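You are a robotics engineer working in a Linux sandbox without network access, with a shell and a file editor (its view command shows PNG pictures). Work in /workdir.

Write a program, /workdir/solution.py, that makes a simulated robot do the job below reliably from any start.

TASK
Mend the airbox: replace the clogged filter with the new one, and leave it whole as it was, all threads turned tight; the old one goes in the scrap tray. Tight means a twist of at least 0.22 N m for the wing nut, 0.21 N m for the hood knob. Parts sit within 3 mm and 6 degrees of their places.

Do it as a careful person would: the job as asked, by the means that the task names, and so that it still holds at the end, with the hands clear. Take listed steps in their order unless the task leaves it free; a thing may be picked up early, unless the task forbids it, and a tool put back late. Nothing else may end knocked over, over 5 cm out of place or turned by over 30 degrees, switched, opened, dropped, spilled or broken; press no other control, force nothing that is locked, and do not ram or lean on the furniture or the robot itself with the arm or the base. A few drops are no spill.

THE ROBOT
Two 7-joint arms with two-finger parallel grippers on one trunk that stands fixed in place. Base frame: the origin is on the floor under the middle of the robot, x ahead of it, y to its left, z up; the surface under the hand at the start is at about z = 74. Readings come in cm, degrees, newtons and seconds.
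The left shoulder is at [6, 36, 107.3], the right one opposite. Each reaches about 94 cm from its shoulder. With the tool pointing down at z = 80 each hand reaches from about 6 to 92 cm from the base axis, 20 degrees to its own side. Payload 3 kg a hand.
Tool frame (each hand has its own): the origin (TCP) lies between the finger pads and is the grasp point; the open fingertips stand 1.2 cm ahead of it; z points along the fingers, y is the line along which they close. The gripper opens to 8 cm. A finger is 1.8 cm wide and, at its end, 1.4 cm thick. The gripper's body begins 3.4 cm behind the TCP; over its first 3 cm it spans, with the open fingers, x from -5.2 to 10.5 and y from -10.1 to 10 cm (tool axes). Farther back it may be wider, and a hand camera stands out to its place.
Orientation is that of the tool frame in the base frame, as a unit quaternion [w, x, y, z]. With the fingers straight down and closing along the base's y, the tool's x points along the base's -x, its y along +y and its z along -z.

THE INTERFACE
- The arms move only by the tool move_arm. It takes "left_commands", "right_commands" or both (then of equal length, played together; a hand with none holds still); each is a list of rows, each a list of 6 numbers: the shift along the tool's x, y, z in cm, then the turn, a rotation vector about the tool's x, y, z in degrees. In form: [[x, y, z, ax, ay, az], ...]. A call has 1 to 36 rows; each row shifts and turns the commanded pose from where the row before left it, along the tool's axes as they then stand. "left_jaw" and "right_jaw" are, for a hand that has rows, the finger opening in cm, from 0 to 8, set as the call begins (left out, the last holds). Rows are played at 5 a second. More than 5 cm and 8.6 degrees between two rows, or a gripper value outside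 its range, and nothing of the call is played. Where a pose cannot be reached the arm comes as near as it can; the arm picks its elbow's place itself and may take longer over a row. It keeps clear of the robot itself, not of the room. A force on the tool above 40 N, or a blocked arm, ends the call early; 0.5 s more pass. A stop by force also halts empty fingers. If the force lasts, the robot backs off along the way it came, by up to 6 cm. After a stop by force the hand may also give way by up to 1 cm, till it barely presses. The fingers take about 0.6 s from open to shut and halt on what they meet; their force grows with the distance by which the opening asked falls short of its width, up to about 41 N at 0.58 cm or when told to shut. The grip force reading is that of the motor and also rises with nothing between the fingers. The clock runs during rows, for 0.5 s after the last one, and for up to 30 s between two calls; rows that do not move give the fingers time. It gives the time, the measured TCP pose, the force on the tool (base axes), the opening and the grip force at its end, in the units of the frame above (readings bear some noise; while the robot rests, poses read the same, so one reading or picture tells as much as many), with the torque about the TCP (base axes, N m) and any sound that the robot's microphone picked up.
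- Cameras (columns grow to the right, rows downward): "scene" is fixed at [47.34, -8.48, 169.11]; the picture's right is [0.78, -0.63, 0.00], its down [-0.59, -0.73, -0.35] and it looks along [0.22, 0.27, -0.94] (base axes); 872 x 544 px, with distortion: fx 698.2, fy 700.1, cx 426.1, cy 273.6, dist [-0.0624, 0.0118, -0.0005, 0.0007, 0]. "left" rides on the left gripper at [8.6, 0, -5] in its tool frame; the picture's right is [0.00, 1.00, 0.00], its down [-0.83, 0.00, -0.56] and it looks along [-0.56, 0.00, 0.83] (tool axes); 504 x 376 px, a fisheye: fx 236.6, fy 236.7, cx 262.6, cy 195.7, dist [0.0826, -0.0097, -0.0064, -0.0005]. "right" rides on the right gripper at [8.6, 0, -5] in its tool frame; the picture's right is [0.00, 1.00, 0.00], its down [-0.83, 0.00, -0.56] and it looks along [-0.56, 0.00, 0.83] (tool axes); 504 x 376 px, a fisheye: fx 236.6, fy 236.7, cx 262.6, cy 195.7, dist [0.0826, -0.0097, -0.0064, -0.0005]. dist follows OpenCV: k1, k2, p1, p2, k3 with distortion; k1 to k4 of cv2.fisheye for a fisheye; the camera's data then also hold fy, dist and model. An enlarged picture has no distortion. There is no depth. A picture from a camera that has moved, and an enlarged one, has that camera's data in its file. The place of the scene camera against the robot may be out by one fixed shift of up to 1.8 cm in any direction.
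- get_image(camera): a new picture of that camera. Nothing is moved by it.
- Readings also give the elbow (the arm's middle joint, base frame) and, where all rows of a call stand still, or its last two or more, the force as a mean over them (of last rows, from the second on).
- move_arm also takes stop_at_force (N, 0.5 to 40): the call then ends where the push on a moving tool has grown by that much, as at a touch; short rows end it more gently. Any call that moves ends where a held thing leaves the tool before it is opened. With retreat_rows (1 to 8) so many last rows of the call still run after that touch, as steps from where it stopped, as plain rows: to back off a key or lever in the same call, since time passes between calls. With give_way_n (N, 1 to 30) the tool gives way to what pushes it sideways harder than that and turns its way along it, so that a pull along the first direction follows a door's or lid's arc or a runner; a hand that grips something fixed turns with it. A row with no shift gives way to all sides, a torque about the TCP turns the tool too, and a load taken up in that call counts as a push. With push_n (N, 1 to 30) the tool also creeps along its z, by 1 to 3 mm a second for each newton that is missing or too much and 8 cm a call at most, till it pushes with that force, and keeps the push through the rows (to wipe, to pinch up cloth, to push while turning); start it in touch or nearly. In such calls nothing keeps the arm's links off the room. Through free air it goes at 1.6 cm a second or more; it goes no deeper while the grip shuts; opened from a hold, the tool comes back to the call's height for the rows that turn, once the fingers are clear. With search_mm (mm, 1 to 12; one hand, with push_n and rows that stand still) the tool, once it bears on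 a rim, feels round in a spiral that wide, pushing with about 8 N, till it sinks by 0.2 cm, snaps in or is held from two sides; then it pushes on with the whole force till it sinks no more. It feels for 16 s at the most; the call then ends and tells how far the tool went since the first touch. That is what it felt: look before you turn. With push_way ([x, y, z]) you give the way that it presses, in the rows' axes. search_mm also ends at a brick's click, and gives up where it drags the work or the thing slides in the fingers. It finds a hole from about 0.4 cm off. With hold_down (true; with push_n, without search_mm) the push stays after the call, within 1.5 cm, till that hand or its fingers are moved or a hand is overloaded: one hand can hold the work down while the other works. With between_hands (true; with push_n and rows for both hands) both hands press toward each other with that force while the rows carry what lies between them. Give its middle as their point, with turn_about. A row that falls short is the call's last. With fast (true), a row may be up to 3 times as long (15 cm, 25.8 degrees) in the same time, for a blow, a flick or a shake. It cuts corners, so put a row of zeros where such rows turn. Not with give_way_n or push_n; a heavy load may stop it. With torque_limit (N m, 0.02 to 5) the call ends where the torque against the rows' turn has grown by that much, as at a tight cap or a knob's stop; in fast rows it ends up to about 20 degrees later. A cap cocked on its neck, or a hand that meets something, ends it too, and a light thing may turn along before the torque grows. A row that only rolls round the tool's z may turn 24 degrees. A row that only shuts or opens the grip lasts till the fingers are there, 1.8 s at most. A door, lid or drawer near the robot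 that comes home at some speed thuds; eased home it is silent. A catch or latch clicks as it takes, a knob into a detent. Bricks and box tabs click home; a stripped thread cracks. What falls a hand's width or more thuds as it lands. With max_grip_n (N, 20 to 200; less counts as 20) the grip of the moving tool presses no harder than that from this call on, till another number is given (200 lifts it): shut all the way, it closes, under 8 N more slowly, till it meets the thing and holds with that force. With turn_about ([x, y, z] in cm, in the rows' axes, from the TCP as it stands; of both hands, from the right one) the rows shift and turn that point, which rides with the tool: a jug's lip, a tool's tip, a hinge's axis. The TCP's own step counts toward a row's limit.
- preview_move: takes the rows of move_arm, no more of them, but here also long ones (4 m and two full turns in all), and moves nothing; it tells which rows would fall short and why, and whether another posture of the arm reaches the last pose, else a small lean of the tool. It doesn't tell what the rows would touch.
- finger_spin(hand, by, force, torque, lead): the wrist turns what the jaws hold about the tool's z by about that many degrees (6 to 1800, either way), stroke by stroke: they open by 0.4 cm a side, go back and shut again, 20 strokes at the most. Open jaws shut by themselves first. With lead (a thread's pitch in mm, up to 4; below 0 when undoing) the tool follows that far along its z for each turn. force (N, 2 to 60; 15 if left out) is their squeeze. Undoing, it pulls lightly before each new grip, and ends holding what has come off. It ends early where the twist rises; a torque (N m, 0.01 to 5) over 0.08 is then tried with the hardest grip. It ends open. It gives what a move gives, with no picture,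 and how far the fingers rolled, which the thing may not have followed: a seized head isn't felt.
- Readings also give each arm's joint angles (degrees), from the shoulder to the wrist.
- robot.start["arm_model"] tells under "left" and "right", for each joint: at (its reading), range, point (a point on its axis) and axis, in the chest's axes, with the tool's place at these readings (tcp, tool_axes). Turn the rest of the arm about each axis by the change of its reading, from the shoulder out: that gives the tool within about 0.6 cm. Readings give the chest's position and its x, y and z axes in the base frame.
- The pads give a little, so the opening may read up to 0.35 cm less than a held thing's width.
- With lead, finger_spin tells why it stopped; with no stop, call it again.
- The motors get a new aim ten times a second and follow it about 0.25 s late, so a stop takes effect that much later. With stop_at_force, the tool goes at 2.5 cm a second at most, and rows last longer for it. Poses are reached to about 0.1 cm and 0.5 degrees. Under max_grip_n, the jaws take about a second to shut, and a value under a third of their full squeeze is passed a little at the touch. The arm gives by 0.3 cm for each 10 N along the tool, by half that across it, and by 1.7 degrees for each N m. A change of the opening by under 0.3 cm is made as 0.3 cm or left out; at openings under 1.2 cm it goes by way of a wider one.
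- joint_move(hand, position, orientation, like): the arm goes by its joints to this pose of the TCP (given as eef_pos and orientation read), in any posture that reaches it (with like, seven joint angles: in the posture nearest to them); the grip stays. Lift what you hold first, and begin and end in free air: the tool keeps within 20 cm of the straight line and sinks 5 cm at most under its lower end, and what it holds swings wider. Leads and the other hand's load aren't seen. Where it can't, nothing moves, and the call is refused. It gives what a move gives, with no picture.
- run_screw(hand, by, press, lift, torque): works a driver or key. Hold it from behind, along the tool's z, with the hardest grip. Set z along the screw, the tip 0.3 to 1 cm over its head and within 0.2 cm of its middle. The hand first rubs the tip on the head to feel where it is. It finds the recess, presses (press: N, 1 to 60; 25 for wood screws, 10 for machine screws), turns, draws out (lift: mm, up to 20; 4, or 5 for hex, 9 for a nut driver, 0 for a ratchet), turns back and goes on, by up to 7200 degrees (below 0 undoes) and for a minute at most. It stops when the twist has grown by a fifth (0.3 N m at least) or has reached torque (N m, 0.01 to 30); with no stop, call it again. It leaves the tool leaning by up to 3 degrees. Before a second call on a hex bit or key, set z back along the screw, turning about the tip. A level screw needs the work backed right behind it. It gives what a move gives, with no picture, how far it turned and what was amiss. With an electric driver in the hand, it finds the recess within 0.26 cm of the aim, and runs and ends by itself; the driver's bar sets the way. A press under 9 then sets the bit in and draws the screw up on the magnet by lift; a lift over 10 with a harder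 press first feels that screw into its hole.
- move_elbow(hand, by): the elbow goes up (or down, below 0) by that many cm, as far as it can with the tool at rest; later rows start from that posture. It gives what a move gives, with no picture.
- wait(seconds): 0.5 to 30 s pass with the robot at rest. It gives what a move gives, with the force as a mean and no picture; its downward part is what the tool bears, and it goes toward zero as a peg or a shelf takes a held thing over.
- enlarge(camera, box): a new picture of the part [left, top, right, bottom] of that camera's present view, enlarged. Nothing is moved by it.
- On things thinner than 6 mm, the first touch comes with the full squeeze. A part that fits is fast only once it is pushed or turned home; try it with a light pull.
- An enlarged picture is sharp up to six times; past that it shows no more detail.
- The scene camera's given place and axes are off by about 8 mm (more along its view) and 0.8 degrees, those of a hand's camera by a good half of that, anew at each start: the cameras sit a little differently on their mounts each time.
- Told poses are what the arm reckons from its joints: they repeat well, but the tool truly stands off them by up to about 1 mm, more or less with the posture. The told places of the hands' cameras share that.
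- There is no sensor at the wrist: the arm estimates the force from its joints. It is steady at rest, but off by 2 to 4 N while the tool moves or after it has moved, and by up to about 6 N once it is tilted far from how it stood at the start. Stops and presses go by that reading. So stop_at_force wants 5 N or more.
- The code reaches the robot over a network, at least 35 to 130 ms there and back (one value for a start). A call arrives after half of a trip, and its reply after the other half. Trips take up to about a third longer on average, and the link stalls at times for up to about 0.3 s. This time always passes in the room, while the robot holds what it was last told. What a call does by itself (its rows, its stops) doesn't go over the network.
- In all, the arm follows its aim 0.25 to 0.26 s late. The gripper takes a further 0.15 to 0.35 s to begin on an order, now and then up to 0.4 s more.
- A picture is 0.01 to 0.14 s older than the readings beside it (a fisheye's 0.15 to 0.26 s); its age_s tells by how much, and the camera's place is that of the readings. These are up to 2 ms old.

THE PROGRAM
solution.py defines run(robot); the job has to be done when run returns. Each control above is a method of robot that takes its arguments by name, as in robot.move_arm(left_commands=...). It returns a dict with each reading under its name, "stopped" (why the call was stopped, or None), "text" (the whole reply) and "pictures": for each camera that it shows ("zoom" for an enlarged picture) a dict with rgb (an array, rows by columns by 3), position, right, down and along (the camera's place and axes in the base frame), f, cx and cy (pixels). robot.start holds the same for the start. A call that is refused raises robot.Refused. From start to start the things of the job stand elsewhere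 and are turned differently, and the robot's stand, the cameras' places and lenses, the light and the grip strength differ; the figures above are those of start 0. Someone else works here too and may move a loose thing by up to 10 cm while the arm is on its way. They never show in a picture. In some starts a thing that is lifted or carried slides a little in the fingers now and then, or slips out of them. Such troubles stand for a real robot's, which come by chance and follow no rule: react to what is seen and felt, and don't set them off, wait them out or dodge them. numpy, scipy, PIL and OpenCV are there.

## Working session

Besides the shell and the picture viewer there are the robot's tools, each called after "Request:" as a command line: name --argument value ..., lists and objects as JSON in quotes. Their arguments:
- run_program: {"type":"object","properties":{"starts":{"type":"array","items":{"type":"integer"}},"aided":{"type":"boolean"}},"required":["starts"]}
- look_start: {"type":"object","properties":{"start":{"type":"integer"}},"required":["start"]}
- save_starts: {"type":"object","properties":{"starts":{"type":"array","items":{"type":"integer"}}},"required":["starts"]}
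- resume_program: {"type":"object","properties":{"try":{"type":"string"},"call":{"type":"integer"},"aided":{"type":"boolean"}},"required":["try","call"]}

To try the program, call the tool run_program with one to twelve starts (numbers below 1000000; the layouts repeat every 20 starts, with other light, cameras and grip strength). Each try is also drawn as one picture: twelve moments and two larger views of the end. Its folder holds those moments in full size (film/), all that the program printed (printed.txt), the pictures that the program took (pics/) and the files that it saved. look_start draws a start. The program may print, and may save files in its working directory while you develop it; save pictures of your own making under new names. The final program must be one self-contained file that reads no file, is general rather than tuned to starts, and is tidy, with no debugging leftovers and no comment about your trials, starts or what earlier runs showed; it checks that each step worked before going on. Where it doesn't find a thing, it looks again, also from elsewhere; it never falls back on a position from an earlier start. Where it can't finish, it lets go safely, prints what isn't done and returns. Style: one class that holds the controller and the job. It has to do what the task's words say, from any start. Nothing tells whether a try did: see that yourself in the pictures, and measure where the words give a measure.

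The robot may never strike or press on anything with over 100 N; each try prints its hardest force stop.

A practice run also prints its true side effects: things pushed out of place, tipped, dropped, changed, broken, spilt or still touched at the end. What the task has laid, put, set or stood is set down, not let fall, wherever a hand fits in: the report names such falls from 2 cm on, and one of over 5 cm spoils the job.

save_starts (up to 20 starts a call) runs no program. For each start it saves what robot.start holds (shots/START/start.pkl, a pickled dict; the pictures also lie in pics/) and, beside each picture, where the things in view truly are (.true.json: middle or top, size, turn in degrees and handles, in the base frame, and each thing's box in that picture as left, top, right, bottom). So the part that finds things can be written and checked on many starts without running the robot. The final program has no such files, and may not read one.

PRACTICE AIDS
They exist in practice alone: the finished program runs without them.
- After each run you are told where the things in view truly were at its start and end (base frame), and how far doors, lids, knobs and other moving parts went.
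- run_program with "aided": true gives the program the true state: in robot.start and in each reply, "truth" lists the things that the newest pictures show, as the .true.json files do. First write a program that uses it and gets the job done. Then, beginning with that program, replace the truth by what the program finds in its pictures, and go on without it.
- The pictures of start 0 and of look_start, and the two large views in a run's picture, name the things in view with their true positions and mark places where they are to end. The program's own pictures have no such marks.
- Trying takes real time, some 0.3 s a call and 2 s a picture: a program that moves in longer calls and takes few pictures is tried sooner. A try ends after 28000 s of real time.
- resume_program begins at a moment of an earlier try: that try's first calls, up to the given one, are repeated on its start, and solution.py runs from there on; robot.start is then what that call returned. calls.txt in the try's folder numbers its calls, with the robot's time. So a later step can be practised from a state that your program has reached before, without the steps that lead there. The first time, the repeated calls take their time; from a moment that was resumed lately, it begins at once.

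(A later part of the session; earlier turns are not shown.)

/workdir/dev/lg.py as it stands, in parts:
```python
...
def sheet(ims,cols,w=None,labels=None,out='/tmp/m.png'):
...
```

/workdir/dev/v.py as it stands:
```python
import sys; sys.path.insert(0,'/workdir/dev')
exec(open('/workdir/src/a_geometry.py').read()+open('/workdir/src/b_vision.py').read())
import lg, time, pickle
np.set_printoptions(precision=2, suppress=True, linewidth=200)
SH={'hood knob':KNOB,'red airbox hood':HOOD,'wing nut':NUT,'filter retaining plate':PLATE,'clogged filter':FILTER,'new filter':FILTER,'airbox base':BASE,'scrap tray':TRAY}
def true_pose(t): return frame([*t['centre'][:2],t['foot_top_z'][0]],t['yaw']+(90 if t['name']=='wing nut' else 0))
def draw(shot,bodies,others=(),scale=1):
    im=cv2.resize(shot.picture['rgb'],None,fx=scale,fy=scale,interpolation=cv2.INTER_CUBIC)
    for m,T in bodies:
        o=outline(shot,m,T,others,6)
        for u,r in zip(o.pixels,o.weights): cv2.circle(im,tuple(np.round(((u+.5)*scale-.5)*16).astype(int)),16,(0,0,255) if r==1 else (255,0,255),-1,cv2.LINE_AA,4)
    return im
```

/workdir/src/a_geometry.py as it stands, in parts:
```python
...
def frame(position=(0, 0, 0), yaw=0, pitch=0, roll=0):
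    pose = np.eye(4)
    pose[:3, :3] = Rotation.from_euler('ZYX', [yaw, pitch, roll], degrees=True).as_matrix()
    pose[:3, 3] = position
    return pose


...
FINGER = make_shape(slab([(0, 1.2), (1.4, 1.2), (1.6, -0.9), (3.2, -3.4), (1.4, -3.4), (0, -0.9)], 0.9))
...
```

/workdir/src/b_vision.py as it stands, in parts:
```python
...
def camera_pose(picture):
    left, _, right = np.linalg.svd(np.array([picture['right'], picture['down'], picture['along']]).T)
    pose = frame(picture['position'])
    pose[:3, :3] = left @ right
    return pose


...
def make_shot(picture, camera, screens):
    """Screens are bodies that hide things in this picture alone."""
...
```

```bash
        aim = self.aim_for(hand, tool)
        twist = abs(aim[3] - self.middle_yaw(hand, aim))
        stretch = max(self.stretch(hand, tool),
                      self.stretch(hand, tool_pose(at_height(aim, self.clear_height(tool, part, pose)))))
        if stretch > 0 or twist > YAW_WINDOW:
            return np.inf
        x, _, z = apply(inv(self.board) @ tool, hand_corners(part.opening)).T
        if z.min() < min(0, pose[2, 3] - self.board[2, 3]) + 0.05:
            return np.inf
        gap = np.min((z + 1.4 - LEAFLET_SLOPE * (x - LEAFLET_FOOT))[x > LEAFLET_FOOT], initial=3)
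        near = [thing for thing in self.standing(part) if not (self.over_airbox(pose) and (
            thing is self.base or self.over_airbox(thing.pose)))]
        if near:
            points = np.vstack([apply(thing.pose, thing.shape.points) for thing in near])
            gap = min(gap, hand_gaps(tool, part.opening, points).min())
        if gap < 0.25:
            return np.inf
        return 2 * max(0, 2 - gap) + 0.2 * max(0, stretch + 8) + 0.01 * abs(aim[3]) + 0.02 * (abs(aim[4]) + abs(aim[5]))

    def grasps(self, part):
        """Tool poses in the part's axes, the usual ones first."""
        for lean in (part.lean, part.lean + 25, part.lean - 15):
            for turn in range(0, 360, part.period):
                grasp = frame(yaw=turn) @ tool_pose([-part.ahead, 0, part.grip, 0, lean, 0])
                yield 3 * (lean != part.lean), grasp

    def rank_places(self, hand, part, grasp, places):
        """(effort, pose) of the easiest of the places; those early in the list are preferred."""
        best = np.inf, None
        for index, pose in enumerate(places):
            if 0.01 * index < best[0] and self.fits_hand(part, grasp, pose):
                effort = 0.01 * index + self.effort(hand, pose @ grasp, part, pose)
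                best = (effort, pose) if effort < best[0] else best
        return best

    def fits_hand(self, part, grasp, pose):
        """Whether the palm keeps clear of the stud."""
        tip = apply(self.base.pose, np.array([[0, 0, STUD_TIP]]))
        return not self.over_airbox(pose) or hand_gaps(pose @ grasp, part.opening, tip)[2:].min() > 0

    def plan(self, part, places):
        """The hand and grasp that take a part to one of the places most easily, or None."""
        best = np.inf, None
        for hand in self.hands:
            for effort, grasp in self.grasps(part):
                effort += self.effort(hand, part.pose @ grasp, part, part.pose)
                if effort < best[0] and self.fits_hand(part, grasp, part.pose):
                    effort += self.rank_places(hand, part, grasp, places)[0]
                    best = (effort, (hand, grasp)) if effort < best[0] else best
        return best[1]

    def best_place(self, hand, places):
        return self.rank_places(hand, hand.load, inv(hand.held), places)[1]

    # Handling

    def pick(self, hand, part, grasp):
        aim = self.aim_for(hand, part.pose @ grasp)
        top = self.board[2, 3] + STUD_TIP if self.over_airbox(part.pose) else 0
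        self.travel(hand, at_height(aim, max(top, highest(part.shape, part.pose)) + 3), part.opening)
        match, pose = fit([self.look(hand, part)], part.shape, [part.pose], (0.3, 0.3, 0.05, 0.5, 0.5, 3),
                          self.bodies_near(part, aim))
        if match < 0.75 * GOOD_MATCH or norm(pose[:3, 3] - part.pose[:3, 3]) > 0.35:
            raise InterruptedError(f'the {part.name} is no longer where it was')
        self.approach(hand, aim)
        self.grip(hand, part, part.width)

    def approach(self, hand, aim):
        if self.move(hand, aim, pace=0.4, stop_at_force=TOUCH + 2) and hand.aim[2] > aim[2] + 0.3:
            raise InterruptedError('the hand touched something on its way down')

    def grip(self, hand, part, width):
        if abs(self.set_jaws(hand, 0) - width) > 0.3:
            self.set_jaws(hand, part.opening)
            raise InterruptedError(f'the fingers did not close squarely on the {part.name}')
        held = inv(self.measured(hand)) @ part.pose
        held[1, 3] -= apply(held, part.shape.centre)[1]
        hand.load, hand.held, hand.width = part, held, self.reading(hand, 'grip_width')

    def release(self, hand):
        part, hand.load = hand.load, None
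        part.pose = self.measured(hand) @ hand.held
        self.set_jaws(hand, part.opening)

    def lift(self, hand):
        """Draw the held part straight up until it is clear of the stud and of all else."""
        pose = self.measured(hand) @ hand.held
        if self.over_airbox(pose):
            self.base_seen_by = None
        height = self.clear_height(self.measured(hand), hand.load, pose)
        self.move(hand, at_height(hand.aim, height), pace=0.6 if self.over_airbox(pose) else 2)

    def check_hold(self, hand):
        """See how the part sits in the fingers."""
        part, tool = hand.load, self.measured(hand)
        part.pose = tool @ hand.held
        shot = self.look(hand, part)
        for scale in (1, 3):
            spread = 0.2 * scale, 0.04, 0.2 * scale, 1, 4 * scale, 1
            match, pose = fit([shot], part.shape, [part.pose], spread, self.bodies_near(part, tool[:3, 3]), tool)
            if match > GOOD_MATCH:
                hand.held = inv(tool) @ pose
                return

    def place(self, hand, goal):
        """Lower the held part onto a pose by feel and let go."""
        part = hand.load
        seating = self.over_airbox(goal)
        aim = self.aim_for(hand, goal @ inv(hand.held))
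        start = self.board[2, 3] + STUD_TIP + 1.2 - goal[2, 3] if seating else 4
        self.travel(hand, at_height(aim, aim[2] + start))
        for shift in ((0, 0), (0, 0), (0.12, 0), (-0.12, 0), (0, 0.12), (0, -0.12)):
            self.check_hold(hand)
            aim = self.aim_for(hand, frame((*shift, 0)) @ goal @ inv(hand.held))
            self.move(hand, at_height(aim, max(hand.aim[2], aim[2] + 0.8)), pace=0.5)
            if hand.aim[2] < aim[2] + 2 or not self.move(hand, at_height(aim, aim[2] + 1.8), pace=0.4,
                                                         stop_at_force=TOUCH):
                self.move(hand, at_height(aim, aim[2] - 0.6), pace=0.15, stop_at_force=TOUCH)
            short = self.measured(hand)[2, 3] - aim[2]
            threaded = seating and part.thread_top and goal[2, 3] + short < self.board[2, 3] + STUD_TIP - 0.5
            if short < 0.22 or threaded or not seating and short < 0.6:
                self.release(hand)
                return
            self.move(hand, at_height(hand.aim, hand.aim[2] + 0.9), pace=0.3)
        self.lift(hand)
        self.set_down(hand)
        raise InterruptedError(f'the {part.name} did not go home')

    def set_down(self, hand):
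        if hand.load:
            goal = self.best_place(hand, self.free_places(hand.load))
            if goal is None:
                raise RuntimeError(f'there is no room to set down the {hand.load.name}')
            self.place(hand, goal)

    # Threads

    def grip_to_turn(self, hand, part, way):
        """Take a part on its thread at the start of a stroke (way 1 undoes, -1 tightens); gives the stroke's end.

        Near its seat the wing nut is taken by the hub, which bears more twist than the wing tips.
        """
        by_hub = part is self.nut and self.height(part) < part.seat + 0.2
        middle = self.middle_yaw(hand, self.base.pose[:3, 3])
        first = middle - way * YAW_WINDOW
        yaw = first + way * ((way * (yaw_of(part.pose) + 90 * by_hub - first)) % part.period)
        aim = np.r_[self.base.pose[:2, 3], part.pose[2, 3] + part.grip, yaw, 0, 0]
        if norm(hand.aim[:3] - aim[:3]) > 0.6:
            self.travel(hand, at_height(aim, self.board[2, 3] + STUD_TIP + 3.5), part.opening)
            self.approach(hand, aim)
        else:
            self.move(hand, aim)
        self.grip(hand, part, 1.4 if by_hub else part.width)
        return middle + way * YAW_WINDOW

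    def twist(self, hand, yaw, spin=20, **limits):
        """Turn the held part to a yaw of the hand, rising or sinking with its thread; gives the angle turned."""
        part, before = hand.load, hand.aim[3]
        foot = self.height(part)
        rise = np.clip(foot + (yaw - before) / 360 * part.pitch, min(foot, part.seat), max(foot, part.thread_top)) - foot
        self.move(hand, np.r_[self.base.pose[:2, 3], hand.aim[2] + rise, yaw, 0, 0], spin=spin, **limits)
        turned = hand.aim[3] - before
        part.pose = frame([*self.base.pose[:2, 3], part.pose[2, 3] + rise * turned / (yaw - before + 1e-9)],
                          yaw_of(part.pose) + turned)
        return turned

    def end_stroke(self, hand):
        part, hand.load = hand.load, None
        self.set_jaws(hand, part.opening)

    def unscrew(self, hand, part):
        """Turn a part off its thread and keep hold of it."""
        to_go = 360 * max(part.thread_top - self.height(part), 0) / part.pitch + 360
        while to_go > -1500:
            to_go -= self.twist(hand, self.grip_to_turn(hand, part, 1))
            if to_go <= 0 and self.comes_free(hand, self.hood if part is self.knob else self.plate):
                return
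            self.end_stroke(hand)
        raise InterruptedError(f'the {part.name} does not come off its thread')

    def comes_free(self, hand, below):
        """Lift the held part a little; if the part below rises with it, lower it again."""
        start, heights = hand.aim, []
        for rise in (0, 0.5):
            self.move(hand, at_height(start, start[2] + rise), pace=0.15)
            others = self.bodies_near(below, start) + [(hand.load.shape, self.measured(hand) @ hand.held)]
            _, pose = fit([self.look(hand, below)], below.shape, [below.pose], (0.02, 0.02, 0.25, 0.2, 0.2, 2), others)
            heights.append(pose[2, 3])
        if heights[1] - heights[0] < 0.17:
            return True
        self.move(hand, start, pace=0.15)
        return False

    def screw_down(self, hand, part, most):
        """Turn a part down its thread, by `most` degrees at most; tells whether the twist rose to tight."""
        while most > 0:
            end = self.grip_to_turn(hand, part, -1)
            near_seat = self.height(part) < part.seat + 0.2
            most += self.twist(hand, end, spin=8 if near_seat else 20, torque_limit=0.45)
            while hand.aim[3] > end + 7 and self.reading(hand, 'torque')[2] < TIGHT:
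                most += self.twist(hand, hand.aim[3] - 7)
            tight = self.reading(hand, 'torque')[2] >= TIGHT
            self.end_stroke(hand)
            if tight:
                return True
        return False

    # Seeing

    def picture(self, camera):
        self.call('wait', seconds=0.5)
        return self.call('get_image', camera=camera)['pictures'][camera]

    def fingers(self, hand):
        tool, half = self.measured(hand), self.reading(hand, 'grip_width') / 2
        return [(FINGER, tool @ frame(yaw=turn) @ frame((0, half, 0))) for turn in (0, 180)]

    def zoom(self, hand, centre, radius):
        """An enlarged shot of a ball's worth of space."""
        self.call('wait', seconds=0.5)
        camera = self.measured(hand) @ hand.mount @ hand.camera_error
        pixels = project(hand.lens, camera, centre + radius * np.r_[camera[:3, :2].T, -camera[:3, :2].T])
        size = np.array(hand.lens['rgb'].shape[1::-1]) - 1
        half = np.clip(np.ptp(pixels, axis=0).max() / 2, 42, size[1] // 2)
        middle = np.clip((pixels.min(0) + pixels.max(0)) / 2, half, size - half)
        box = [int(edge) for edge in np.r_[middle - half, middle + half]]
        picture = self.call('enlarge', camera=hand.name, box=box)['pictures']['zoom']
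        told = self.measured(hand) @ hand.mount
        return make_shot(picture, told @ hand.camera_error @ inv(told) @ camera_pose(picture), self.fingers(hand))

    def look(self, hand, thing):
        return self.zoom(hand, apply(thing.pose, thing.shape.centre), thing.shape.radius + 1.2)

    def above(self, hand, place, height, yaw):
        """An aim over a place, or as near to that as the arm reaches."""
        aim = np.r_[place[:2], self.board[2, 3] + height, yaw, 0, 0]
        back = hand.shoulder[:2] - aim[:2]
        aim[:2] += back / norm(back) * 1.1 * max(0, self.stretch(hand, tool_pose(aim)) + 1)
        return aim

    def views(self, hand, thing):
        """Two shots of a thing from different sides, from where it is least hidden."""
        centre = apply(thing.pose, thing.shape.centre)
        points, others = apply(thing.pose, thing.shape.points), self.bodies_near(thing, centre)
        middle = self.middle_yaw(hand, centre)
        aims = [self.above(hand, centre, 17.5, yaw) for yaw in range(-225, 226, 45) if abs(yaw - middle) < YAW_WINDOW]
        costs = [np.mean(hidden((tool_pose(aim) @ hand.mount)[:3, 3], points, others)) + abs(aim[3]) / 400
                 for aim in aims]
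        pair = min(((a, b) for a, b in itertools.combinations(range(len(aims)), 2) if 2 <= b - a <= 4),
                   key=lambda pair: costs[pair[0]] + costs[pair[1]])
        shots = []
        for index in sorted(pair, key=lambda index: abs(aims[index][3] - hand.aim[3])):
            self.travel(hand, aims[index], 8)
            shots.append(self.look(hand, self.base if self.over_airbox(thing.pose) else thing))
        return shots

    def recognise(self, thing, shots, guesses, spread):
        """Fit a thing to shots and note its pose if it matches well; a thing that is nearly level is taken as level."""
        others = self.bodies_near(thing, guesses[0][:3, 3])
        match, pose = fit(shots, thing.shape, guesses, spread, others)
        if match < GOOD_MATCH:
            return False
        if thing.shape is FILTER and tilt_of(pose) > 90:
            pose = pose @ frame((0, 0, 4.6), roll=180)
        if tilt_of(pose) < 2.5:
            level = frame(apply(pose, thing.shape.centre) - thing.shape.centre, yaw_of(pose))
            _, pose = fit(shots, thing.shape, [level], (0.1, 0.1, 0.1, 0.01, 0.01, 1), others)
        thing.pose = pose
        return True

    def locate_base(self, hand, shots):
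        if self.recognise(self.base, shots, [self.base.pose], (0.2, 0.2, 0.1, 1, 1, 1.5)):
            self.base_seen_by = hand

    def confirm(self, thing):
        """Look for a thing round its last known pose."""
        hand = self.nearest_hand(thing.pose[:3, 3])
        shots = self.views(hand, thing)
        guesses = [thing.pose @ frame(yaw=turn) for turn in range(0, thing.period, 20)]
        found = self.recognise(thing, shots, guesses, (0.5, 0.5, 0.4, 3, 3, 6))
        if self.over_airbox(thing.pose):
            self.locate_base(hand, shots)
        return found

    def find(self, thing):
        """Note where a thing is now: where it was last, or else anywhere on and round the board."""
        if thing.pose is not None and self.confirm(thing):
            return True
        last = self.board[:3, 3] if thing.pose is None else thing.pose[:3, 3]
        stations = [apply(self.board, np.array([x, y, 0])) for x in (-12, 0) for y in (-20, 0, 20)]
        for station in sorted(stations, key=lambda station: norm(station + [8, 0, 0] - last)):
            hand = self.nearest_hand(station)
            self.travel(hand, self.above(hand, station, 28, 0), 8)
            for spot in self.likely_spots(hand, thing):
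                guesses = [frame(spot, turn) @ pose for pose in resting_poses(thing.shape) for turn in range(0, 360, 24)]
                shot = self.zoom(hand, spot + [0, 0, 0.4 * thing.shape.radius], thing.shape.radius + 2.5)
                if self.recognise(thing, [shot], guesses, (0.8, 0.8, 0.1, 3, 3, 6)):
                    if self.confirm(thing):
                        return True
                    break
        raise InterruptedError(f'the {thing.name} was not found')

    def likely_spots(self, hand, thing):
        picture = self.picture(hand.name)
        x, y = np.meshgrid(np.arange(-26, 14, 0.25), np.arange(-40, 40, 0.25))
        rise = np.array([0, 0, min(thing.shape.centre[2], 3)])
        grid = apply(self.board, np.dstack([x, y, 0 * x])) + rise
        bodies = [(other.shape, other.pose) for other in self.standing(thing)] + self.fingers(hand)
        return [spot - rise for spot in colour_spots(picture, camera_pose(picture) @ hand.camera_error, grid, bodies,
                                                     thing)]

    def sight_hood(self):
        """The rough pose of the hood, from any camera that shows it."""
        foot = self.board[2, 3] + self.hood.seat
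        for camera in ('scene', 'right', 'left'):
            picture = self.picture(camera)
            for pixel in red_patches(picture)[:3]:
                place = point_seen(picture, pixel, foot + 4.5)
                hand = max(self.hands, key=lambda hand: norm(hand.shoulder - place))
                if self.stretch(hand, tool_pose([*place, 0, 0, 0])) > 15:
                    continue
                self.travel(hand, self.above(hand, place, 28, 0), 8)
                guesses = [frame([*place[:2], foot], turn) for turn in range(0, 180, 20)]
                match, pose = fit([self.zoom(hand, place, 11)], HOOD, guesses, (1.6, 1.6, 0.6, 0.5, 0.5, 5), [])
                if match > GOOD_MATCH:
                    return frame([*pose[:2, 3], foot], yaw_of(pose))
        for hand in self.hands:
            self.park(hand)
        raise InterruptedError('no camera shows the hood')

    def orbit(self, hand, pose):
        """Shots of the hood from all sides, at two heights."""
        centre, shots = apply(pose, HOOD.centre), []
        toward = hand.shoulder - centre
        place = centre + 4 * toward / norm(toward)
        for turn, height in ((-115, 27), (-60, 20), (0, 27), (60, 20), (115, 24)):
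            self.travel(hand, self.above(hand, place, height, self.middle_yaw(hand, place) + turn * hand.side), 8)
            shots.append(self.zoom(hand, centre, 8.5))
        return shots

    def feel_hood_top(self, hand, pose):
        """The height of the hood's top, touched with a fingertip on either side of the knob."""
        middle = self.middle_yaw(hand, pose[:3, 3])
        aim = np.r_[pose[:2, 3], pose[2, 3] + 7.9 + 1.2, middle + wrap(yaw_of(pose) + 90 - middle, 180), 0, 0]
        self.travel(hand, at_height(aim, aim[2] + 4.5), 4.8)
        if not self.move(hand, at_height(aim, aim[2] - 2.5), pace=0.2, stop_at_force=TOUCH):
            raise InterruptedError('the hood was not felt')
        return self.measured(hand)[2, 3] - 1.2

    # Moving

    def make_hand(self, name, side):
        hand = SimpleNamespace(name=name, side=side, shoulder=SHOULDER * [1, -side, 1], load=None, held=None, width=0,
                               camera_error=np.eye(4), lens=self.robot.start['pictures'][name])
        hand.ordered = self.measured(hand)
        hand.aim = self.aim_for(hand, hand.ordered)
        hand.mount = inv(hand.ordered) @ camera_pose(hand.lens)
        return hand

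    def call(self, control, **arguments):
        reply = getattr(self.robot, control)(**arguments)
        if 'left_eef_pos' in reply:
            self.readings = reply
        return reply

    def reading(self, hand, name):
        return self.readings[f'{hand.name}_{name}']

    def measured(self, hand):
        pose = frame(self.reading(hand, 'eef_pos'))
        pose[:3, :3] = Rotation.from_quat(np.roll(self.reading(hand, 'orientation'), -1)).as_matrix()
        return pose

    def set_jaws(self, hand, opening):
        self.call('move_arm', **{f'{hand.name}_commands': [[0] * 6], f'{hand.name}_jaw': opening})
        return self.reading(hand, 'grip_width')

    def move(self, hand, aim, pace=3.5, spin=8, opening=None, **limits):
        """Go straight to an aim, by `pace` cm and `spin` degrees a row at most; tells whether a limit stopped it."""
        start, change = hand.aim, aim - hand.aim
        count = np.ceil(max(norm(change[:3]) / pace, norm(change[3:]) / spin, 1))
        if norm(change[:3]) > 0.07 * count or norm(start[4:]) + norm(aim[4:]) > 0.4:
            count = max(count, np.ceil(norm(change[3:]) / 8))
        if opening is not None:
            limits[f'{hand.name}_jaw'] = opening
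        way = start + np.outer(np.arange(1, count + 1) / count, change)
        for first in range(0, len(way), 36):
            rows = []
            for hand.aim in way[first:first + 36]:
                rows.append(np.round(offset(hand.ordered, tool_pose(hand.aim)), 2).tolist())
                hand.ordered = hand.ordered @ nudge(rows[-1])
            stopped = self.call('move_arm', **{f'{hand.name}_commands': rows}, **limits)['stopped']
            tool = self.measured(hand)
            missed = norm(offset(tool, hand.ordered) / [1, 1, 1, 4, 4, 4]) > 1.2
            if stopped or missed:
                turn = Rotation.from_matrix(tool[:3, :3])
                nearest = min([start, *way], key=lambda point: (
                    turn.inv() * Rotation.from_matrix(tool_pose(point)[:3, :3])).magnitude())
                hand.ordered, hand.aim = tool, aim_of(tool, nearest[3])
            if hand.load and ('left the tool' in str(stopped) or self.reading(hand, 'grip_width') < hand.width - 0.7):
                part = hand.load
                self.release(hand)
                raise InterruptedError(f'the {part.name} slipped out of the fingers')
            if stopped and any(limit in limits for limit in ('stop_at_force', 'torque_limit')):
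                return True
            if stopped or missed:
                raise InterruptedError(f'the {hand.name} arm did not get through ({stopped or "it fell short"})')
        return False

    def clear_height(self, tool, part=None, pose=None):
        """The height of the TCP at which a hand in this attitude, and a part in it, pass over everything."""
        top = max([self.board[2, 3] + STUD_TIP] + [highest(thing.shape, thing.pose) for thing in self.standing(part)])
        bottom = apply(tool, hand_corners(8))[:, 2].min()
        if part:
            bottom = min(bottom, lowest(part.shape, pose))
        return top + 1.2 + tool[2, 3] - bottom

    def rise(self, hand, *aims):
        """Go straight up to where the hand can pass over everything on its way to the aims; gives that height."""
        tools = [tool_pose(aim) for aim in (hand.aim, *aims)]
        height = max(self.clear_height(tool, hand.load, tool @ hand.held if hand.load else None) for tool in tools)
        if hand.aim[2] < height - 0.3:
            self.move(hand, at_height(hand.aim, height), pace=2)
        return height

    def park(self, hand):
        aim = np.array([40, -45 * hand.side, 108, 0, 0, 0.0])
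        if norm(hand.aim - aim) > 3:
            self.rise(hand, aim)
            self.move(hand, aim)

    def travel(self, hand, aim, opening=None):
        """With the other hand out of the way, pass over everything to an aim and feel the way down to it."""
        self.park(self.left if hand is self.right else self.right)
        height = max(self.rise(hand, aim), aim[2])
        self.move(hand, at_height(aim, height), pace=2.5 if hand.load else 3.5, opening=opening)
        if height > aim[2] + 0.01 and self.move(hand, aim, pace=0.5, stop_at_force=TOUCH + 4):
            raise InterruptedError('the hand touched something on its way down')


def run(robot):
    AirboxJob(robot).run()
E
cat > d_dev.py <<'E'


# ---- development wrapper ----
import pickle, time, os, sys, traceback
np.set_printoptions(precision=2, suppress=True, linewidth=220)
TN={'hood':'red airbox hood','retaining plate':'filter retaining plate','old filter':'clogged filter'}
LOGF=open('dev.txt','w')
def say(*a):
    print(*a,file=LOGF,flush=True)
_fit=fit
FITS=[]
def fit(shots,shape,guesses,spread,others,pivot=None):
    m,p=_fit(shots,shape,guesses,spread,others,pivot)
    name=[k for k,v in globals().items() if v is shape and k.isupper()][0]
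    FITS.append(dict(shots=[s.i for s in shots],shape=name,guesses=guesses,spread=spread,pivot=pivot,match=m,pose=p,
        others=[([k for k,v in globals().items() if v is s and k.isupper()][0],T) for s,T in others],caller=sys._getframe(1).f_code.co_name))
    say('      fit#%d'%(len(FITS)-1),FITS[-1]['caller'],name,FITS[-1]['shots'],'m %.2f'%m,p[:3,3],'yaw %.1f tilt %.1f'%(yaw_of(p),tilt_of(p)))
    return m,p
class Dev(AirboxJob):
    def __init__(s,robot):
        s.truth={}; s.log=[]; s.n=0; s.depth=0; s.t0=time.time()
        if RESUME:
            d=pickle.load(open(RESUME,'rb')); s.__dict__.update(d); s.robot=robot; s.log=[]; s.readings=robot.start if 'left_eef_pos' in robot.start else s.readings
            for t in s.things: t.shape=globals()[t.shape]
            ref=AirboxJob.__new__(AirboxJob)
        else: super().__init__(robot); s.stepno=0
        s.skip=s.stepno; s.stepno=0
    def call(s,control,**kw):
        r=super().call(control,**kw); s.n+=1
        for t in r.get('truth',[]) or []:
            if 'centre' in t: s.truth[t['name']]=t
        if r.get('stopped'): say('      stop:',r['stopped'][:110])
        if 'sound' in str(r.get('text')) or 'thud' in str(r.get('text')) or 'crack' in str(r.get('text')): say('      TEXT',[l for l in r['text'].split('\n') if 'sound' in l or 'thud' in l or 'crack' in l])
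        return r
    def keep(s,pic,**kw):
        pic=dict(pic); pic['png']=cv2.imencode('.jpg',pic.pop('rgb'),[1,97,cv2.IMWRITE_JPEG_SAMPLING_FACTOR,cv2.IMWRITE_JPEG_SAMPLING_FACTOR_444])[1]
        s.log.append(dict(pic=pic,truth=dict(s.truth),tag=sys._getframe(2).f_code.co_name+'<'+sys._getframe(3).f_code.co_name,**kw)); return len(s.log)-1
    def zoom(s,hand,c,r):
        sh=super().zoom(hand,c,r); sh.i=s.keep(sh.picture,camera=sh.camera,hand=hand.name,tool=s.measured(hand),w=s.reading(hand,'grip_width'),err=hand.camera_error); return sh
    def picture(s,cam):
        p=super().picture(cam); h=[h for h in s.hands if h.name==cam]
        s.keep(p,hand=cam,board=s.board,things={t.name:t.pose for t in s.things},**(dict(camera=camera_pose(p)@h[0].camera_error,tool=s.measured(h[0]),w=s.reading(h[0],'grip_width')) if h else {})); return p
    def err(s,thing,pose=None):
        t=s.truth.get(TN.get(thing.name,thing.name)); pose=thing.pose if pose is None else pose
        if not t or pose is None: return ''
        hh=apply(pose,np.array([0,0,t['size'][2]/2]))
        return 'err %s yaw %.0f tilt %.0f/%d'%(hh-t['centre'],wrap(yaw_of(pose)-t['yaw']-(90 if thing is s.nut else 0),thing.period),tilt_of(pose),t['tilt'])
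    def stamp(s): return '[%d %.0fs %.0fr]'%(s.n,s.readings['t'],time.time()-s.t0)
    def snapshot(s,name):
        shapes=[t.shape for t in s.things]
        for t in s.things: t.shape=[k for k,v in globals().items() if v is t.shape and k.isupper()][0]
        pickle.dump({k:v for k,v in s.__dict__.items() if k not in('robot','log','t0')},open('state_%s.pkl'%name,'wb'))
        for t,sh in zip(s.things,shapes): t.shape=sh
    def persist(s,words,step,*a):
        if s.stepno<s.skip: s.stepno+=1; return
        if s.stepno>=STOP: raise RuntimeError('dev stop')
        def once(*a):
            s.snapshot('%04d'%s.n); say(s.stamp(),'STEP',s.stepno,words)
            try: return step(*a)
            except InterruptedError as e: say(s.stamp(),'  !!',e); raise
            finally: s.save()
        super().persist(words,once,*a); s.stepno+=1
    def save(s): pickle.dump(s.log,open('log.pkl','wb')); pickle.dump(FITS,open('fits.pkl','wb'))
    def find(s,t):
        r=super().find(t); say('   found',t.name,t.pose[:3,3]-s.board[:3,3],s.err(t),'| base',s.err(s.base) if s.over_airbox(t.pose) else ''); return r
    def survey(s):
        r=super().survey(); say('   survey',s.base.pose[:3,3],yaw_of(s.base.pose),s.err(s.hood),*[offset(np.eye(4),h.camera_error) for h in s.hands]); return r
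    def feel_hood_top(s,h,p):
        z=super().feel_hood_top(h,p); say('   touch',z,'guess',p[2,3]+7.9,s.reading(h,'wrist_force')); return z
    def grip(s,h,part,w):
        e=s.measured(h)[:3,3]-h.aim[:3]
        try: super().grip(h,part,w)
        finally: say('   grip',h.name,part.name,h.aim,'e',e,'w',s.reading(h,'grip_width'),'h %.2f'%s.height(part))
    def check_hold(s,h):
        before=h.held; super().check_hold(h); say('   hold',h.load.name,'change',offset(np.eye(4),h.held@inv(before)),s.err(h.load,s.measured(h)@h.held))
    def release(s,h):
        say('   release',h.load.name,h.aim,(s.measured(h)@h.held)[:3,3]-s.base.pose[:3,3],'F',s.reading(h,'wrist_force')); super().release(h)
    def twist(s,h,yaw,**kw):
        r=super().twist(h,yaw,**kw); say('      twist %.0f'%r,'Tz',s.reading(h,'torque')[2],'F',s.reading(h,'wrist_force'),'w',s.reading(h,'grip_width')); return r
RESUME=None; STOP=99
def run(robot):
    d=Dev(robot)
    try: d.run()
    except Exception: say(traceback.format_exc()); raise
    finally: say(d.stamp(),'END'); d.save()
E
cat > /workdir/dev/mk.sh <<'E'
#!/bin/bash
# mk.sh final | dev [python lines appended]
cd /workdir
cat src/a_geometry.py src/b_vision.py src/c_job.py > solution.py
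if [ "$1" != final ]; then cat src/d_dev.py >> solution.py; shift; for l in "$@"; do echo "$l" >> solution.py; done; fi
python3 -m py_compile solution.py && wc -l solution.py
E
chmod +x /workdir/dev/mk.sh; /workdir/dev/mk.sh dev "STOP=4"; python3 -c "import pyflakes" 2>&1
```

```text
1186 solution.py
Traceback (most recent call last):
  File "<string>", line 1, in <module>
    import pyflakes
ModuleNotFoundError: No module named 'pyflakes'
```

Request:
run_program --starts '[16,3]' --aided true

```text
start 16: the program ran to its end; ended at 347 s after 154 calls; force stops 0; side effects: none; picture: runs/025_start16/film.png
truly, at the start (base frame, cm): new filter middle [60.0, -15.2, 77.7], turned -34.0 degrees; red airbox hood middle [65.0, 0.0, 83.5], turned -90.0 degrees; hood knob middle [65.0, 0.0, 88.4], turned -90.0 degrees; scrap tray top [67.5, 21.5, 75.8], turned -90.0 degrees; scrap tray middle [67.5, 21.5, 76.8], turned -90.0 degrees; airbox base middle [65.0, 0.0, 81.9], turned -90.0 degrees; airbox board middle [60.5, 0.0, 75.2], turned -90.0 degrees
truly, at the end (base frame, cm): new filter middle [60.0, -15.2, 77.7], turned -34.0 degrees; red airbox hood middle [65.0, 0.1, 83.5], turned -91.0 degrees; hood knob middle [53.6, 2.4, 76.3], turned 173.0 degrees; scrap tray top [67.5, 21.5, 75.8], turned -90.0 degrees
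Stopped: dev stop. Not done: take off the hood, take off the wing nut, take off the retaining plate, put the old filter in the tray, fit the new filter, fit the retaining plate, fit the wing nut, tighten the wing nut, fit the hood, fit the hood knob, tighten the hood knob, check that the old filter is still in the tray

start 3: the program ran to its end; ended at 328 s after 149 calls; force stops 0; side effects: none; picture: runs/025_start3/film.png
truly, at the start (base frame, cm): new filter middle [69.5, -8.9, 77.7], turned -30.0 degrees; red airbox hood middle [70.0, 5.0, 83.5], turned -90.0 degrees; hood knob middle [70.0, 5.0, 88.4], turned -90.0 degrees; scrap tray top [72.5, 26.5, 75.8], turned -90.0 degrees; scrap tray middle [72.5, 26.5, 76.8], turned -90.0 degrees; airbox base middle [70.0, 5.0, 81.9], turned -90.0 degrees; airbox board middle [65.5, 5.0, 75.2], turned -90.0 degrees
truly, at the end (base frame, cm): new filter middle [69.5, -8.9, 77.7], turned -30.0 degrees; red airbox hood middle [70.0, 4.9, 83.5], turned -89.0 degrees; hood knob middle [58.6, 4.9, 76.3], turned -68.0 degrees; scrap tray top [72.5, 26.5, 75.8], turned -90.0 degrees
Stopped: dev stop. Not done: take off the hood, take off the wing nut, take off the retaining plate, put the old filter in the tray, fit the new filter, fit the retaining plate, fit the wing nut, tighten the wing nut, fit the hood, fit the hood knob, tighten the hood knob, check that the old filter is still in the tray
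```

```bash
cd /workdir; ls runs/025_start16; cat runs/025_start16/dev.txt | cut -c1-200; grep -v twist runs/025_start3/dev.txt | cut -c1-200
```

```text
calls.txt
dev.txt
film
film.png
fits.pkl
log.pkl
pics
printed.txt
solution.py
state_0000.pkl
state_0039.pkl
state_0052.pkl
state_0064.pkl
state_0146.pkl
[0 0s 0r] STEP 0 find the airbox
      fit#0 sight_hood HOOD [1] m 0.85 [64.8  -0.26 80.  ] yaw 89.5 tilt 0.1
      fit#1 calibrate HOOD [7] m 0.82 [65.36 -0.47 79.14] yaw 89.7 tilt 0.1
      fit#2 calibrate HOOD [8] m 0.71 [65.5  -0.13 79.06] yaw 89.6 tilt 0.4
      fit#3 calibrate HOOD [9] m 0.77 [65.28  0.24 79.16] yaw 89.7 tilt 0.2
      fit#4 calibrate HOOD [10] m 0.84 [64.87  0.3  79.09] yaw 89.9 tilt 0.1
      fit#5 calibrate HOOD [11] m 0.83 [64.65 -0.05 79.11] yaw 89.8 tilt 0.1
      stop: stopped in row 23 (right hand): the force on the tool changed by as much as was asked; the commanded pose now 
   touch 87.52 guess 87.06845278750575 [-1.7, 1.0, 0.4]
      fit#6 calibrate HOOD [2] m 0.82 [64.99 -0.3  80.  ] yaw 90.1 tilt 0.1
      fit#7 calibrate HOOD [3] m 0.71 [64.69 -0.16 79.89] yaw 90.2 tilt 0.2
      fit#8 calibrate HOOD [4] m 0.84 [64.75  0.15 79.96] yaw 90.1 tilt 0.1
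      fit#9 calibrate HOOD [5] m 0.82 [65.05  0.34 79.92] yaw 90.3 tilt 0.1
      fit#10 calibrate HOOD [6] m 0.82 [65.31  0.18 79.93] yaw 90.1 tilt 0.0
      fit#11 calibrate HOOD [7] m 0.80 [65.35 -0.46 79.15] yaw 89.9 tilt 0.1
      fit#12 calibrate HOOD [8] m 0.73 [65.53 -0.12 79.04] yaw 89.9 tilt 0.3
      fit#13 calibrate HOOD [9] m 0.82 [65.31  0.3  79.11] yaw 89.9 tilt 0.1
      fit#14 calibrate HOOD [10] m 0.84 [64.87  0.3  79.09] yaw 89.9 tilt 0.1
      fit#15 calibrate HOOD [11] m 0.84 [64.65 -0.05 79.11] yaw 89.8 tilt 0.1
   survey [65.09 -0.09 75.42] 89.85127205585422 err [ 0.09 -0.09  0.07] yaw -0 tilt 0/0 [ 0.16 -0.07 -0.7  -0.02 -0.07 -0.09] [ 0.23  0.11  0.39  0.23 -0.   -0.05]
[39 62s 47r] STEP 1 find the scrap tray
      fit#16 recognise TRAY [13] m 0.64 [67.88 22.8  78.15] yaw 88.0 tilt 177.0
      fit#17 recognise TRAY [14, 15] m 0.48 [67.94 21.64 78.05] yaw 85.7 tilt 174.9
   found scrap tray [ 2.84 21.73  2.63] err [ 0.36  0.04 -0.15] yaw -4 tilt 175/0 | base 
[52 84s 66r] STEP 2 find the new filter
      fit#18 recognise FILTER [17] m 0.87 [ 60.07 -15.28  75.33] yaw -34.0 tilt 0.6
      fit#19 recognise FILTER [17] m 0.83 [ 60.07 -15.26  75.28] yaw -34.1 tilt 0.0
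      fit#20 recognise FILTER [18, 19] m 0.81 [ 60.15 -15.3   75.33] yaw -34.2 tilt 0.2
      fit#21 recognise FILTER [18, 19] m 0.80 [ 60.14 -15.31  75.33] yaw -34.1 tilt 0.0
   found new filter [ -4.96 -15.22  -0.09] err [ 0.14 -0.11 -0.07] yaw -0 tilt 0/0 | base 
[64 106s 90r] STEP 3 take off the hood knob
      fit#22 recognise KNOB [20, 21] m 0.85 [65.11 -0.11 87.48] yaw 96.7 tilt 0.6
      fit#23 recognise KNOB [20, 21] m 0.85 [65.1  -0.11 87.48] yaw 96.9 tilt 0.0
      fit#24 recognise BASE [20, 21] m 0.65 [65.2   0.06 75.5 ] yaw 88.5 tilt 0.2
      fit#25 recognise BASE [20, 21] m 0.66 [65.21  0.07 75.54] yaw 88.2 tilt 0.0
   found hood knob [ 0.   -0.02 12.06] err [ 0.1  -0.11 -0.02] yaw 7 tilt 0/0 | base err [0.21 0.07 0.14] yaw -2 tilt 0/0
   grip left hood knob [  65.21    0.07   88.93 -143.1     0.      0.  ] e [-0.08 -0.07 -0.11] w 2.97 h 11.94
      twist 189 Tz -0.01 F [-1.5, -0.1, 0.7] w 2.97
   grip left hood knob [  65.21    0.07   88.97 -194.25    0.      0.  ] e [-0.08 -0.04 -0.11] w 2.83 h 11.98
      twist 240 Tz 0.03 F [-2.2, -0.8, 2.8] w 2.83
   grip left hood knob [  65.21    0.07   89.02 -194.25    0.      0.  ] e [-0.1  -0.06 -0.17] w 3.01 h 12.03
      twist 240 Tz 0.03 F [-1.0, -0.7, 0.7] w 3.01
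   grip left hood knob [  65.21    0.07   89.07 -194.25    0.      0.  ] e [-0.04 -0.05 -0.16] w 2.97 h 12.08
      twist 240 Tz -0.04 F [0.0, 0.0, 0.3] w 2.97
   grip left hood knob [  65.21    0.07   89.13 -194.25    0.      0.  ] e [-0.11 -0.04 -0.17] w 2.83 h 12.14
      twist 240 Tz 0.02 F [-0.8, 0.1, 1.3] w 2.83
   grip left hood knob [  65.21    0.07   89.18 -194.25    0.      0.  ] e [-0.07 -0.03 -0.14] w 3.01 h 12.19
      twist 240 Tz -0.02 F [-1.9, 0.0, 2.1] w 3.01
   grip left hood knob [  65.21    0.07   89.23 -194.25    0.      0.  ] e [-0.1  -0.1  -0.14] w 2.97 h 12.24
      twist 240 Tz -0.08 F [-0.4, -0.8, 1.5] w 2.97
   grip left hood knob [  65.21    0.07   89.29 -194.25    0.      0.  ] e [-0.15 -0.05 -0.15] w 2.83 h 12.30
      twist 240 Tz 0.1 F [-0.9, 0.3, 0.2] w 2.83
   grip left hood knob [  65.21    0.07   89.34 -194.25    0.      0.  ] e [-0.11 -0.11 -0.1 ] w 3.01 h 12.35
      twist 240 Tz -0.05 F [-2.2, 1.1, 4.1] w 2.97
   grip left hood knob [  65.21    0.07   89.39 -194.25    0.      0.  ] e [-0.12 -0.02 -0.19] w 2.97 h 12.40
      twist 240 Tz -0.07 F [-0.7, 0.7, 1.1] w 2.97
   grip left hood knob [  65.21    0.07   89.45 -194.25    0.      0.  ] e [-0.12 -0.03 -0.13] w 2.83 h 12.46
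      twist 240 Tz 0.06 F [-0.5, 0.8, 0.9] w 2.83
   grip left hood knob [  65.21    0.07   89.5  -194.25    0.      0.  ] e [-0.1  -0.08 -0.2 ] w 2.97 h 12.51
      twist 240 Tz 0.04 F [-1.2, -1.0, 0.4] w 2.97
   grip left hood knob [  65.21    0.07   89.55 -194.25    0.      0.  ] e [-0.11 -0.04 -0.1 ] w 2.97 h 12.56
      twist 240 Tz 0.06 F [-1.3, -1.7, 1.3] w 2.97
   grip left hood knob [  65.21    0.07   89.59 -194.25    0.      0.  ] e [-0.11 -0.06 -0.11] w 2.83 h 12.60
      twist 240 Tz -0.14 F [-1.3, -0.1, 1.8] w 2.83
   grip left hood knob [  65.21    0.07   89.59 -194.25    0.      0.  ] e [-0.1  -0.05 -0.16] w 2.97 h 12.60
      twist 240 Tz -0.1 F [-0.7, 0.0, 0.8] w 2.97
      fit#26 comes_free HOOD [22] m 0.54 [65.09 -0.09 79.56] yaw 89.8 tilt 0.1
      fit#27 comes_free HOOD [23] m 0.28 [65.09 -0.09 79.5 ] yaw 90.5 tilt 0.0
      fit#28 check_hold KNOB [24] m 0.73 [53.54  2.34 79.21] yaw 0.6 tilt 0.4
   hold hood knob change [-0.05 -0.02  0.1   0.15  0.13 -0.49] err [-0.16 -0.06  0.11] yaw 8 tilt 0/0
      stop: stopped in row 14 (left hand): the force on the tool changed by as much as was asked; the commanded pose now l
   release hood knob [53.47  2.41 76.85 -0.34 -0.23  0.  ] [-11.77   2.31  -0.08] F [0.5, 1.0, 1.2]
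[146 333s 312r] STEP 3 take off the hood knob
      fit#29 recognise KNOB [25, 26] m 0.56 [53.6   2.38 75.47] yaw 59.5 tilt 0.5
      fit#30 recognise KNOB [25, 26] m 0.56 [53.61  2.39 75.47] yaw 59.8 tilt 0.0
   found hood knob [-11.48   2.48   0.05] err [ 0.01 -0.01  0.07] yaw 7 tilt 0/0 | base 
[154 347s 322r] END
[0 0s 0r] STEP 0 find the airbox
      fit#0 sight_hood HOOD [1] m 0.84 [69.64  4.97 79.85] yaw 90.7 tilt 0.1
      fit#1 calibrate HOOD [7] m 0.77 [70.02  5.45 79.6 ] yaw 90.5 tilt 0.5
      fit#2 calibrate HOOD [8] m 0.65 [70.08  5.26 79.61] yaw 90.7 tilt 0.1
      fit#3 calibrate HOOD [9] m 0.70 [70.22  4.93 79.74] yaw 90.9 tilt 0.1
      fit#4 calibrate HOOD [10] m 0.75 [69.97  4.8  79.5 ] yaw 90.7 tilt 0.2
      fit#5 calibrate HOOD [11] m 0.79 [69.65  4.87 79.47] yaw 90.7 tilt 0.4
      stop: stopped in row 25 (left hand): the force on the tool changed by as much as was asked; the commanded pose now l
   touch 87.55 guess 87.33232694633222 [-0.5, -1.3, 0.0]
      fit#6 calibrate HOOD [2] m 0.82 [69.71  5.18 79.81] yaw 90.2 tilt 0.3
      fit#7 calibrate HOOD [3] m 0.71 [69.76  4.86 79.72] yaw 90.7 tilt 0.3
      fit#8 calibrate HOOD [4] m 0.87 [69.92  4.72 79.79] yaw 90.7 tilt 0.2
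      fit#9 calibrate HOOD [5] m 0.84 [70.21  4.87 79.78] yaw 90.0 tilt 0.1
      fit#10 calibrate HOOD [6] m 0.87 [70.25  5.16 79.8 ] yaw 90.2 tilt 0.1
      fit#11 calibrate HOOD [7] m 0.77 [70.02  5.45 79.6 ] yaw 90.5 tilt 0.5
      fit#12 calibrate HOOD [8] m 0.67 [70.06  5.26 79.62] yaw 90.6 tilt 0.1
      fit#13 calibrate HOOD [9] m 0.77 [70.29  4.82 79.64] yaw 90.2 tilt 0.5
      fit#14 calibrate HOOD [10] m 0.75 [69.96  4.8  79.5 ] yaw 90.7 tilt 0.2
      fit#15 calibrate HOOD [11] m 0.78 [69.65  4.88 79.47] yaw 90.7 tilt 0.4
   survey [69.97  5.07 75.45] 90.4694102463559 err [-0.03  0.07  0.1 ] yaw 0 tilt 0/0 [ 0.14  0.13  0.26 -0.1  -0.18 -0.15] [-0.13  0.16 -0.2   0.82 -0.21 -0.11]
[39 60s 46r] STEP 1 find the scrap tray
      fit#16 recognise TRAY [13] m 0.56 [72.33 28.11 78.2 ] yaw -93.3 tilt 176.1
      fit#17 recognise TRAY [14, 15] m 0.57 [72.43 26.91 78.32] yaw -90.2 tilt 176.5
   found scrap tray [ 2.46 21.84  2.87] err [-0.03  0.33  0.12] yaw -0 tilt 177/0 | base 
[51 77s 64r] STEP 2 find the new filter
      fit#18 recognise FILTER [17] m 0.85 [69.54 -8.75 79.94] yaw -29.8 tilt 179.6
      fit#19 recognise FILTER [17] m 0.84 [69.56 -8.76 75.31] yaw -29.8 tilt 0.0
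      fit#20 recognise FILTER [18, 19] m 0.81 [69.48 -8.86 75.36] yaw -30.1 tilt 0.1
      fit#21 recognise FILTER [18, 19] m 0.80 [69.47 -8.86 75.36] yaw -30.1 tilt 0.0
   found new filter [ -0.5  -13.93  -0.09] err [-0.03  0.04 -0.04] yaw -0 tilt 0/0 | base 
[63 100s 89r] STEP 3 take off the hood knob
      fit#22 recognise KNOB [20, 21] m 0.75 [69.96  5.02 87.5 ] yaw 97.8 tilt 0.6
      fit#23 recognise KNOB [20, 21] m 0.76 [69.96  5.04 87.49] yaw 98.0 tilt 0.0
      fit#24 recognise BASE [20, 21] m 0.59 [70.13  4.95 75.49] yaw 91.4 tilt 0.2
      fit#25 recognise BASE [20, 21] m 0.61 [70.12  4.92 75.53] yaw 91.6 tilt 0.0
   found hood knob [-0.01 -0.03 12.05] err [-0.04  0.04 -0.01] yaw 8 tilt 0/0 | base err [ 0.12 -0.08  0.13] yaw 2 tilt 0/0
   grip left hood knob [  70.12    4.92   88.94 -142.03    0.      0.  ] e [-0.04 -0.05 -0.07] w 2.99 h 11.96
   grip left hood knob [  70.12    4.92   88.99 -188.86    0.      0.  ] e [-0.05 -0.01 -0.02] w 2.81 h 12.01
   grip left hood knob [  70.12    4.92   89.04 -188.86    0.      0.  ] e [-0.08 -0.04 -0.  ] w 2.99 h 12.06
   grip left hood knob [  70.12    4.92   89.09 -188.86    0.      0.  ] e [-0.09 -0.04 -0.07] w 2.99 h 12.11
   grip left hood knob [  70.12    4.92   89.15 -188.86    0.      0.  ] e [-0.15 -0.08 -0.03] w 2.81 h 12.17
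   grip left hood knob [  70.12    4.92   89.2  -188.86    0.      0.  ] e [-0.11 -0.04  0.02] w 2.99 h 12.22
   grip left hood knob [  70.12    4.92   89.25 -188.86    0.      0.  ] e [-0.04  0.03 -0.04] w 2.99 h 12.27
   grip left hood knob [  70.12    4.92   89.31 -188.86    0.      0.  ] e [-0.08 -0.07  0.02] w 2.82 h 12.33
   grip left hood knob [  70.12    4.92   89.36 -188.86    0.      0.  ] e [-0.1  -0.04 -0.04] w 2.99 h 12.38
   grip left hood knob [  70.12    4.92   89.41 -188.86    0.      0.  ] e [-0.08 -0.01 -0.02] w 2.99 h 12.43
   grip left hood knob [  70.12    4.92   89.47 -188.86    0.      0.  ] e [-0.09  0.01 -0.04] w 2.81 h 12.49
   grip left hood knob [  70.12    4.92   89.52 -188.86    0.      0.  ] e [-0.04 -0.03 -0.01] w 2.98 h 12.54
   grip left hood knob [  70.12    4.92   89.57 -188.86    0.      0.  ] e [-0.11 -0.07 -0.04] w 2.98 h 12.59
   grip left hood knob [  70.12    4.92   89.58 -188.86    0.      0.  ] e [-0.04  0.   -0.07] w 2.81 h 12.60
      fit#26 comes_free HOOD [22] m 0.47 [69.98  5.07 79.64] yaw 90.2 tilt 0.0
      fit#27 comes_free HOOD [23] m 0.40 [69.98  5.07 79.7 ] yaw 89.7 tilt 0.0
      fit#28 check_hold KNOB [24] m 0.73 [58.29  4.94 79.27] yaw 120.3 tilt 0.4
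   hold hood knob change [ 0.1   0.    0.11  0.13 -0.3  -0.18] err [-0.11  0.04  0.08] yaw 7 tilt 0/0
      stop: stopped in row 15 (left hand): the force on the tool changed by as much as was asked; the commanded pose now l
   release hood knob [58.58  4.93 76.98 -0.46  0.23  0.34] [-11.67   0.02  -0.07] F [-0.5, -0.3, 0.3]
[141 314s 308r] STEP 3 take off the hood knob
      fit#29 recognise KNOB [25, 26] m 0.55 [58.52  4.92 75.45] yaw 179.3 tilt 1.0
      fit#30 recognise KNOB [25, 26] m 0.53 [58.54  4.93 75.45] yaw 179.6 tilt 0.0
   found hood knob [-11.43  -0.13  -0.  ] err [-0.06  0.03  0.05] yaw 8 tilt 0/0 | base 
[149 328s 318r] END
```

```bash
cd /workdir; cat >> dev/v.py <<'E'
def load(run):
    import glob
    run=glob.glob(f'/workdir/runs/{run}*')[0] if not run.startswith('/') else run
    L=pickle.load(open(run+'/log.pkl','rb')); F=pickle.load(open(run+'/fits.pkl','rb'))
    return L,F
def shot_of(e):
    pic=dict(e['pic']); pic['rgb']=cv2.imdecode(pic['png'],1)
    scr=[(FINGER,e['tool']@frame(yaw=t)@frame((0,e['w']/2,0))) for t in (0,180)] if 'tool' in e else []
    return make_shot(pic,e.get('camera',camera_pose(pic)),scr)
def oth(f): return [(globals()[k],T) for k,T in f['others']]
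def show(items,cols=4,w=400):
    ims=[];lab=[]
    for run,ids in items:
        L,F=load(run)
        for i in ids:
            if isinstance(i,str): e=L[int(i[1:])]; ims.append(cv2.imdecode(e['pic']['png'],1)); lab.append(i+' '+e['tag']); continue
            f=F[i]
            for k in f['shots']:
                ims.append(draw(shot_of(L[k]),[(globals()[f['shape']],f['pose'])],oth(f))); lab.append('%s #%d %.2f'%(run,i,f['match']))
    lg.sheet(ims,cols,w,lab)
E
cat > dev/show.py <<'E'
exec(open('/workdir/dev/v.py').read())
# show.py COLS W run id id ... run id ...
items=[]
for a in sys.argv[3:]:
    if '_' in a: items.append((a,[]))
    else: items[-1][1].append(a if a[0]=='p' else int(a))
show(items,int(sys.argv[1]),int(sys.argv[2]))
E
python3 dev/show.py 4 450 025_start16 p12 16 17 24 26 27 28 29 p2
```

```text
(no output)
```

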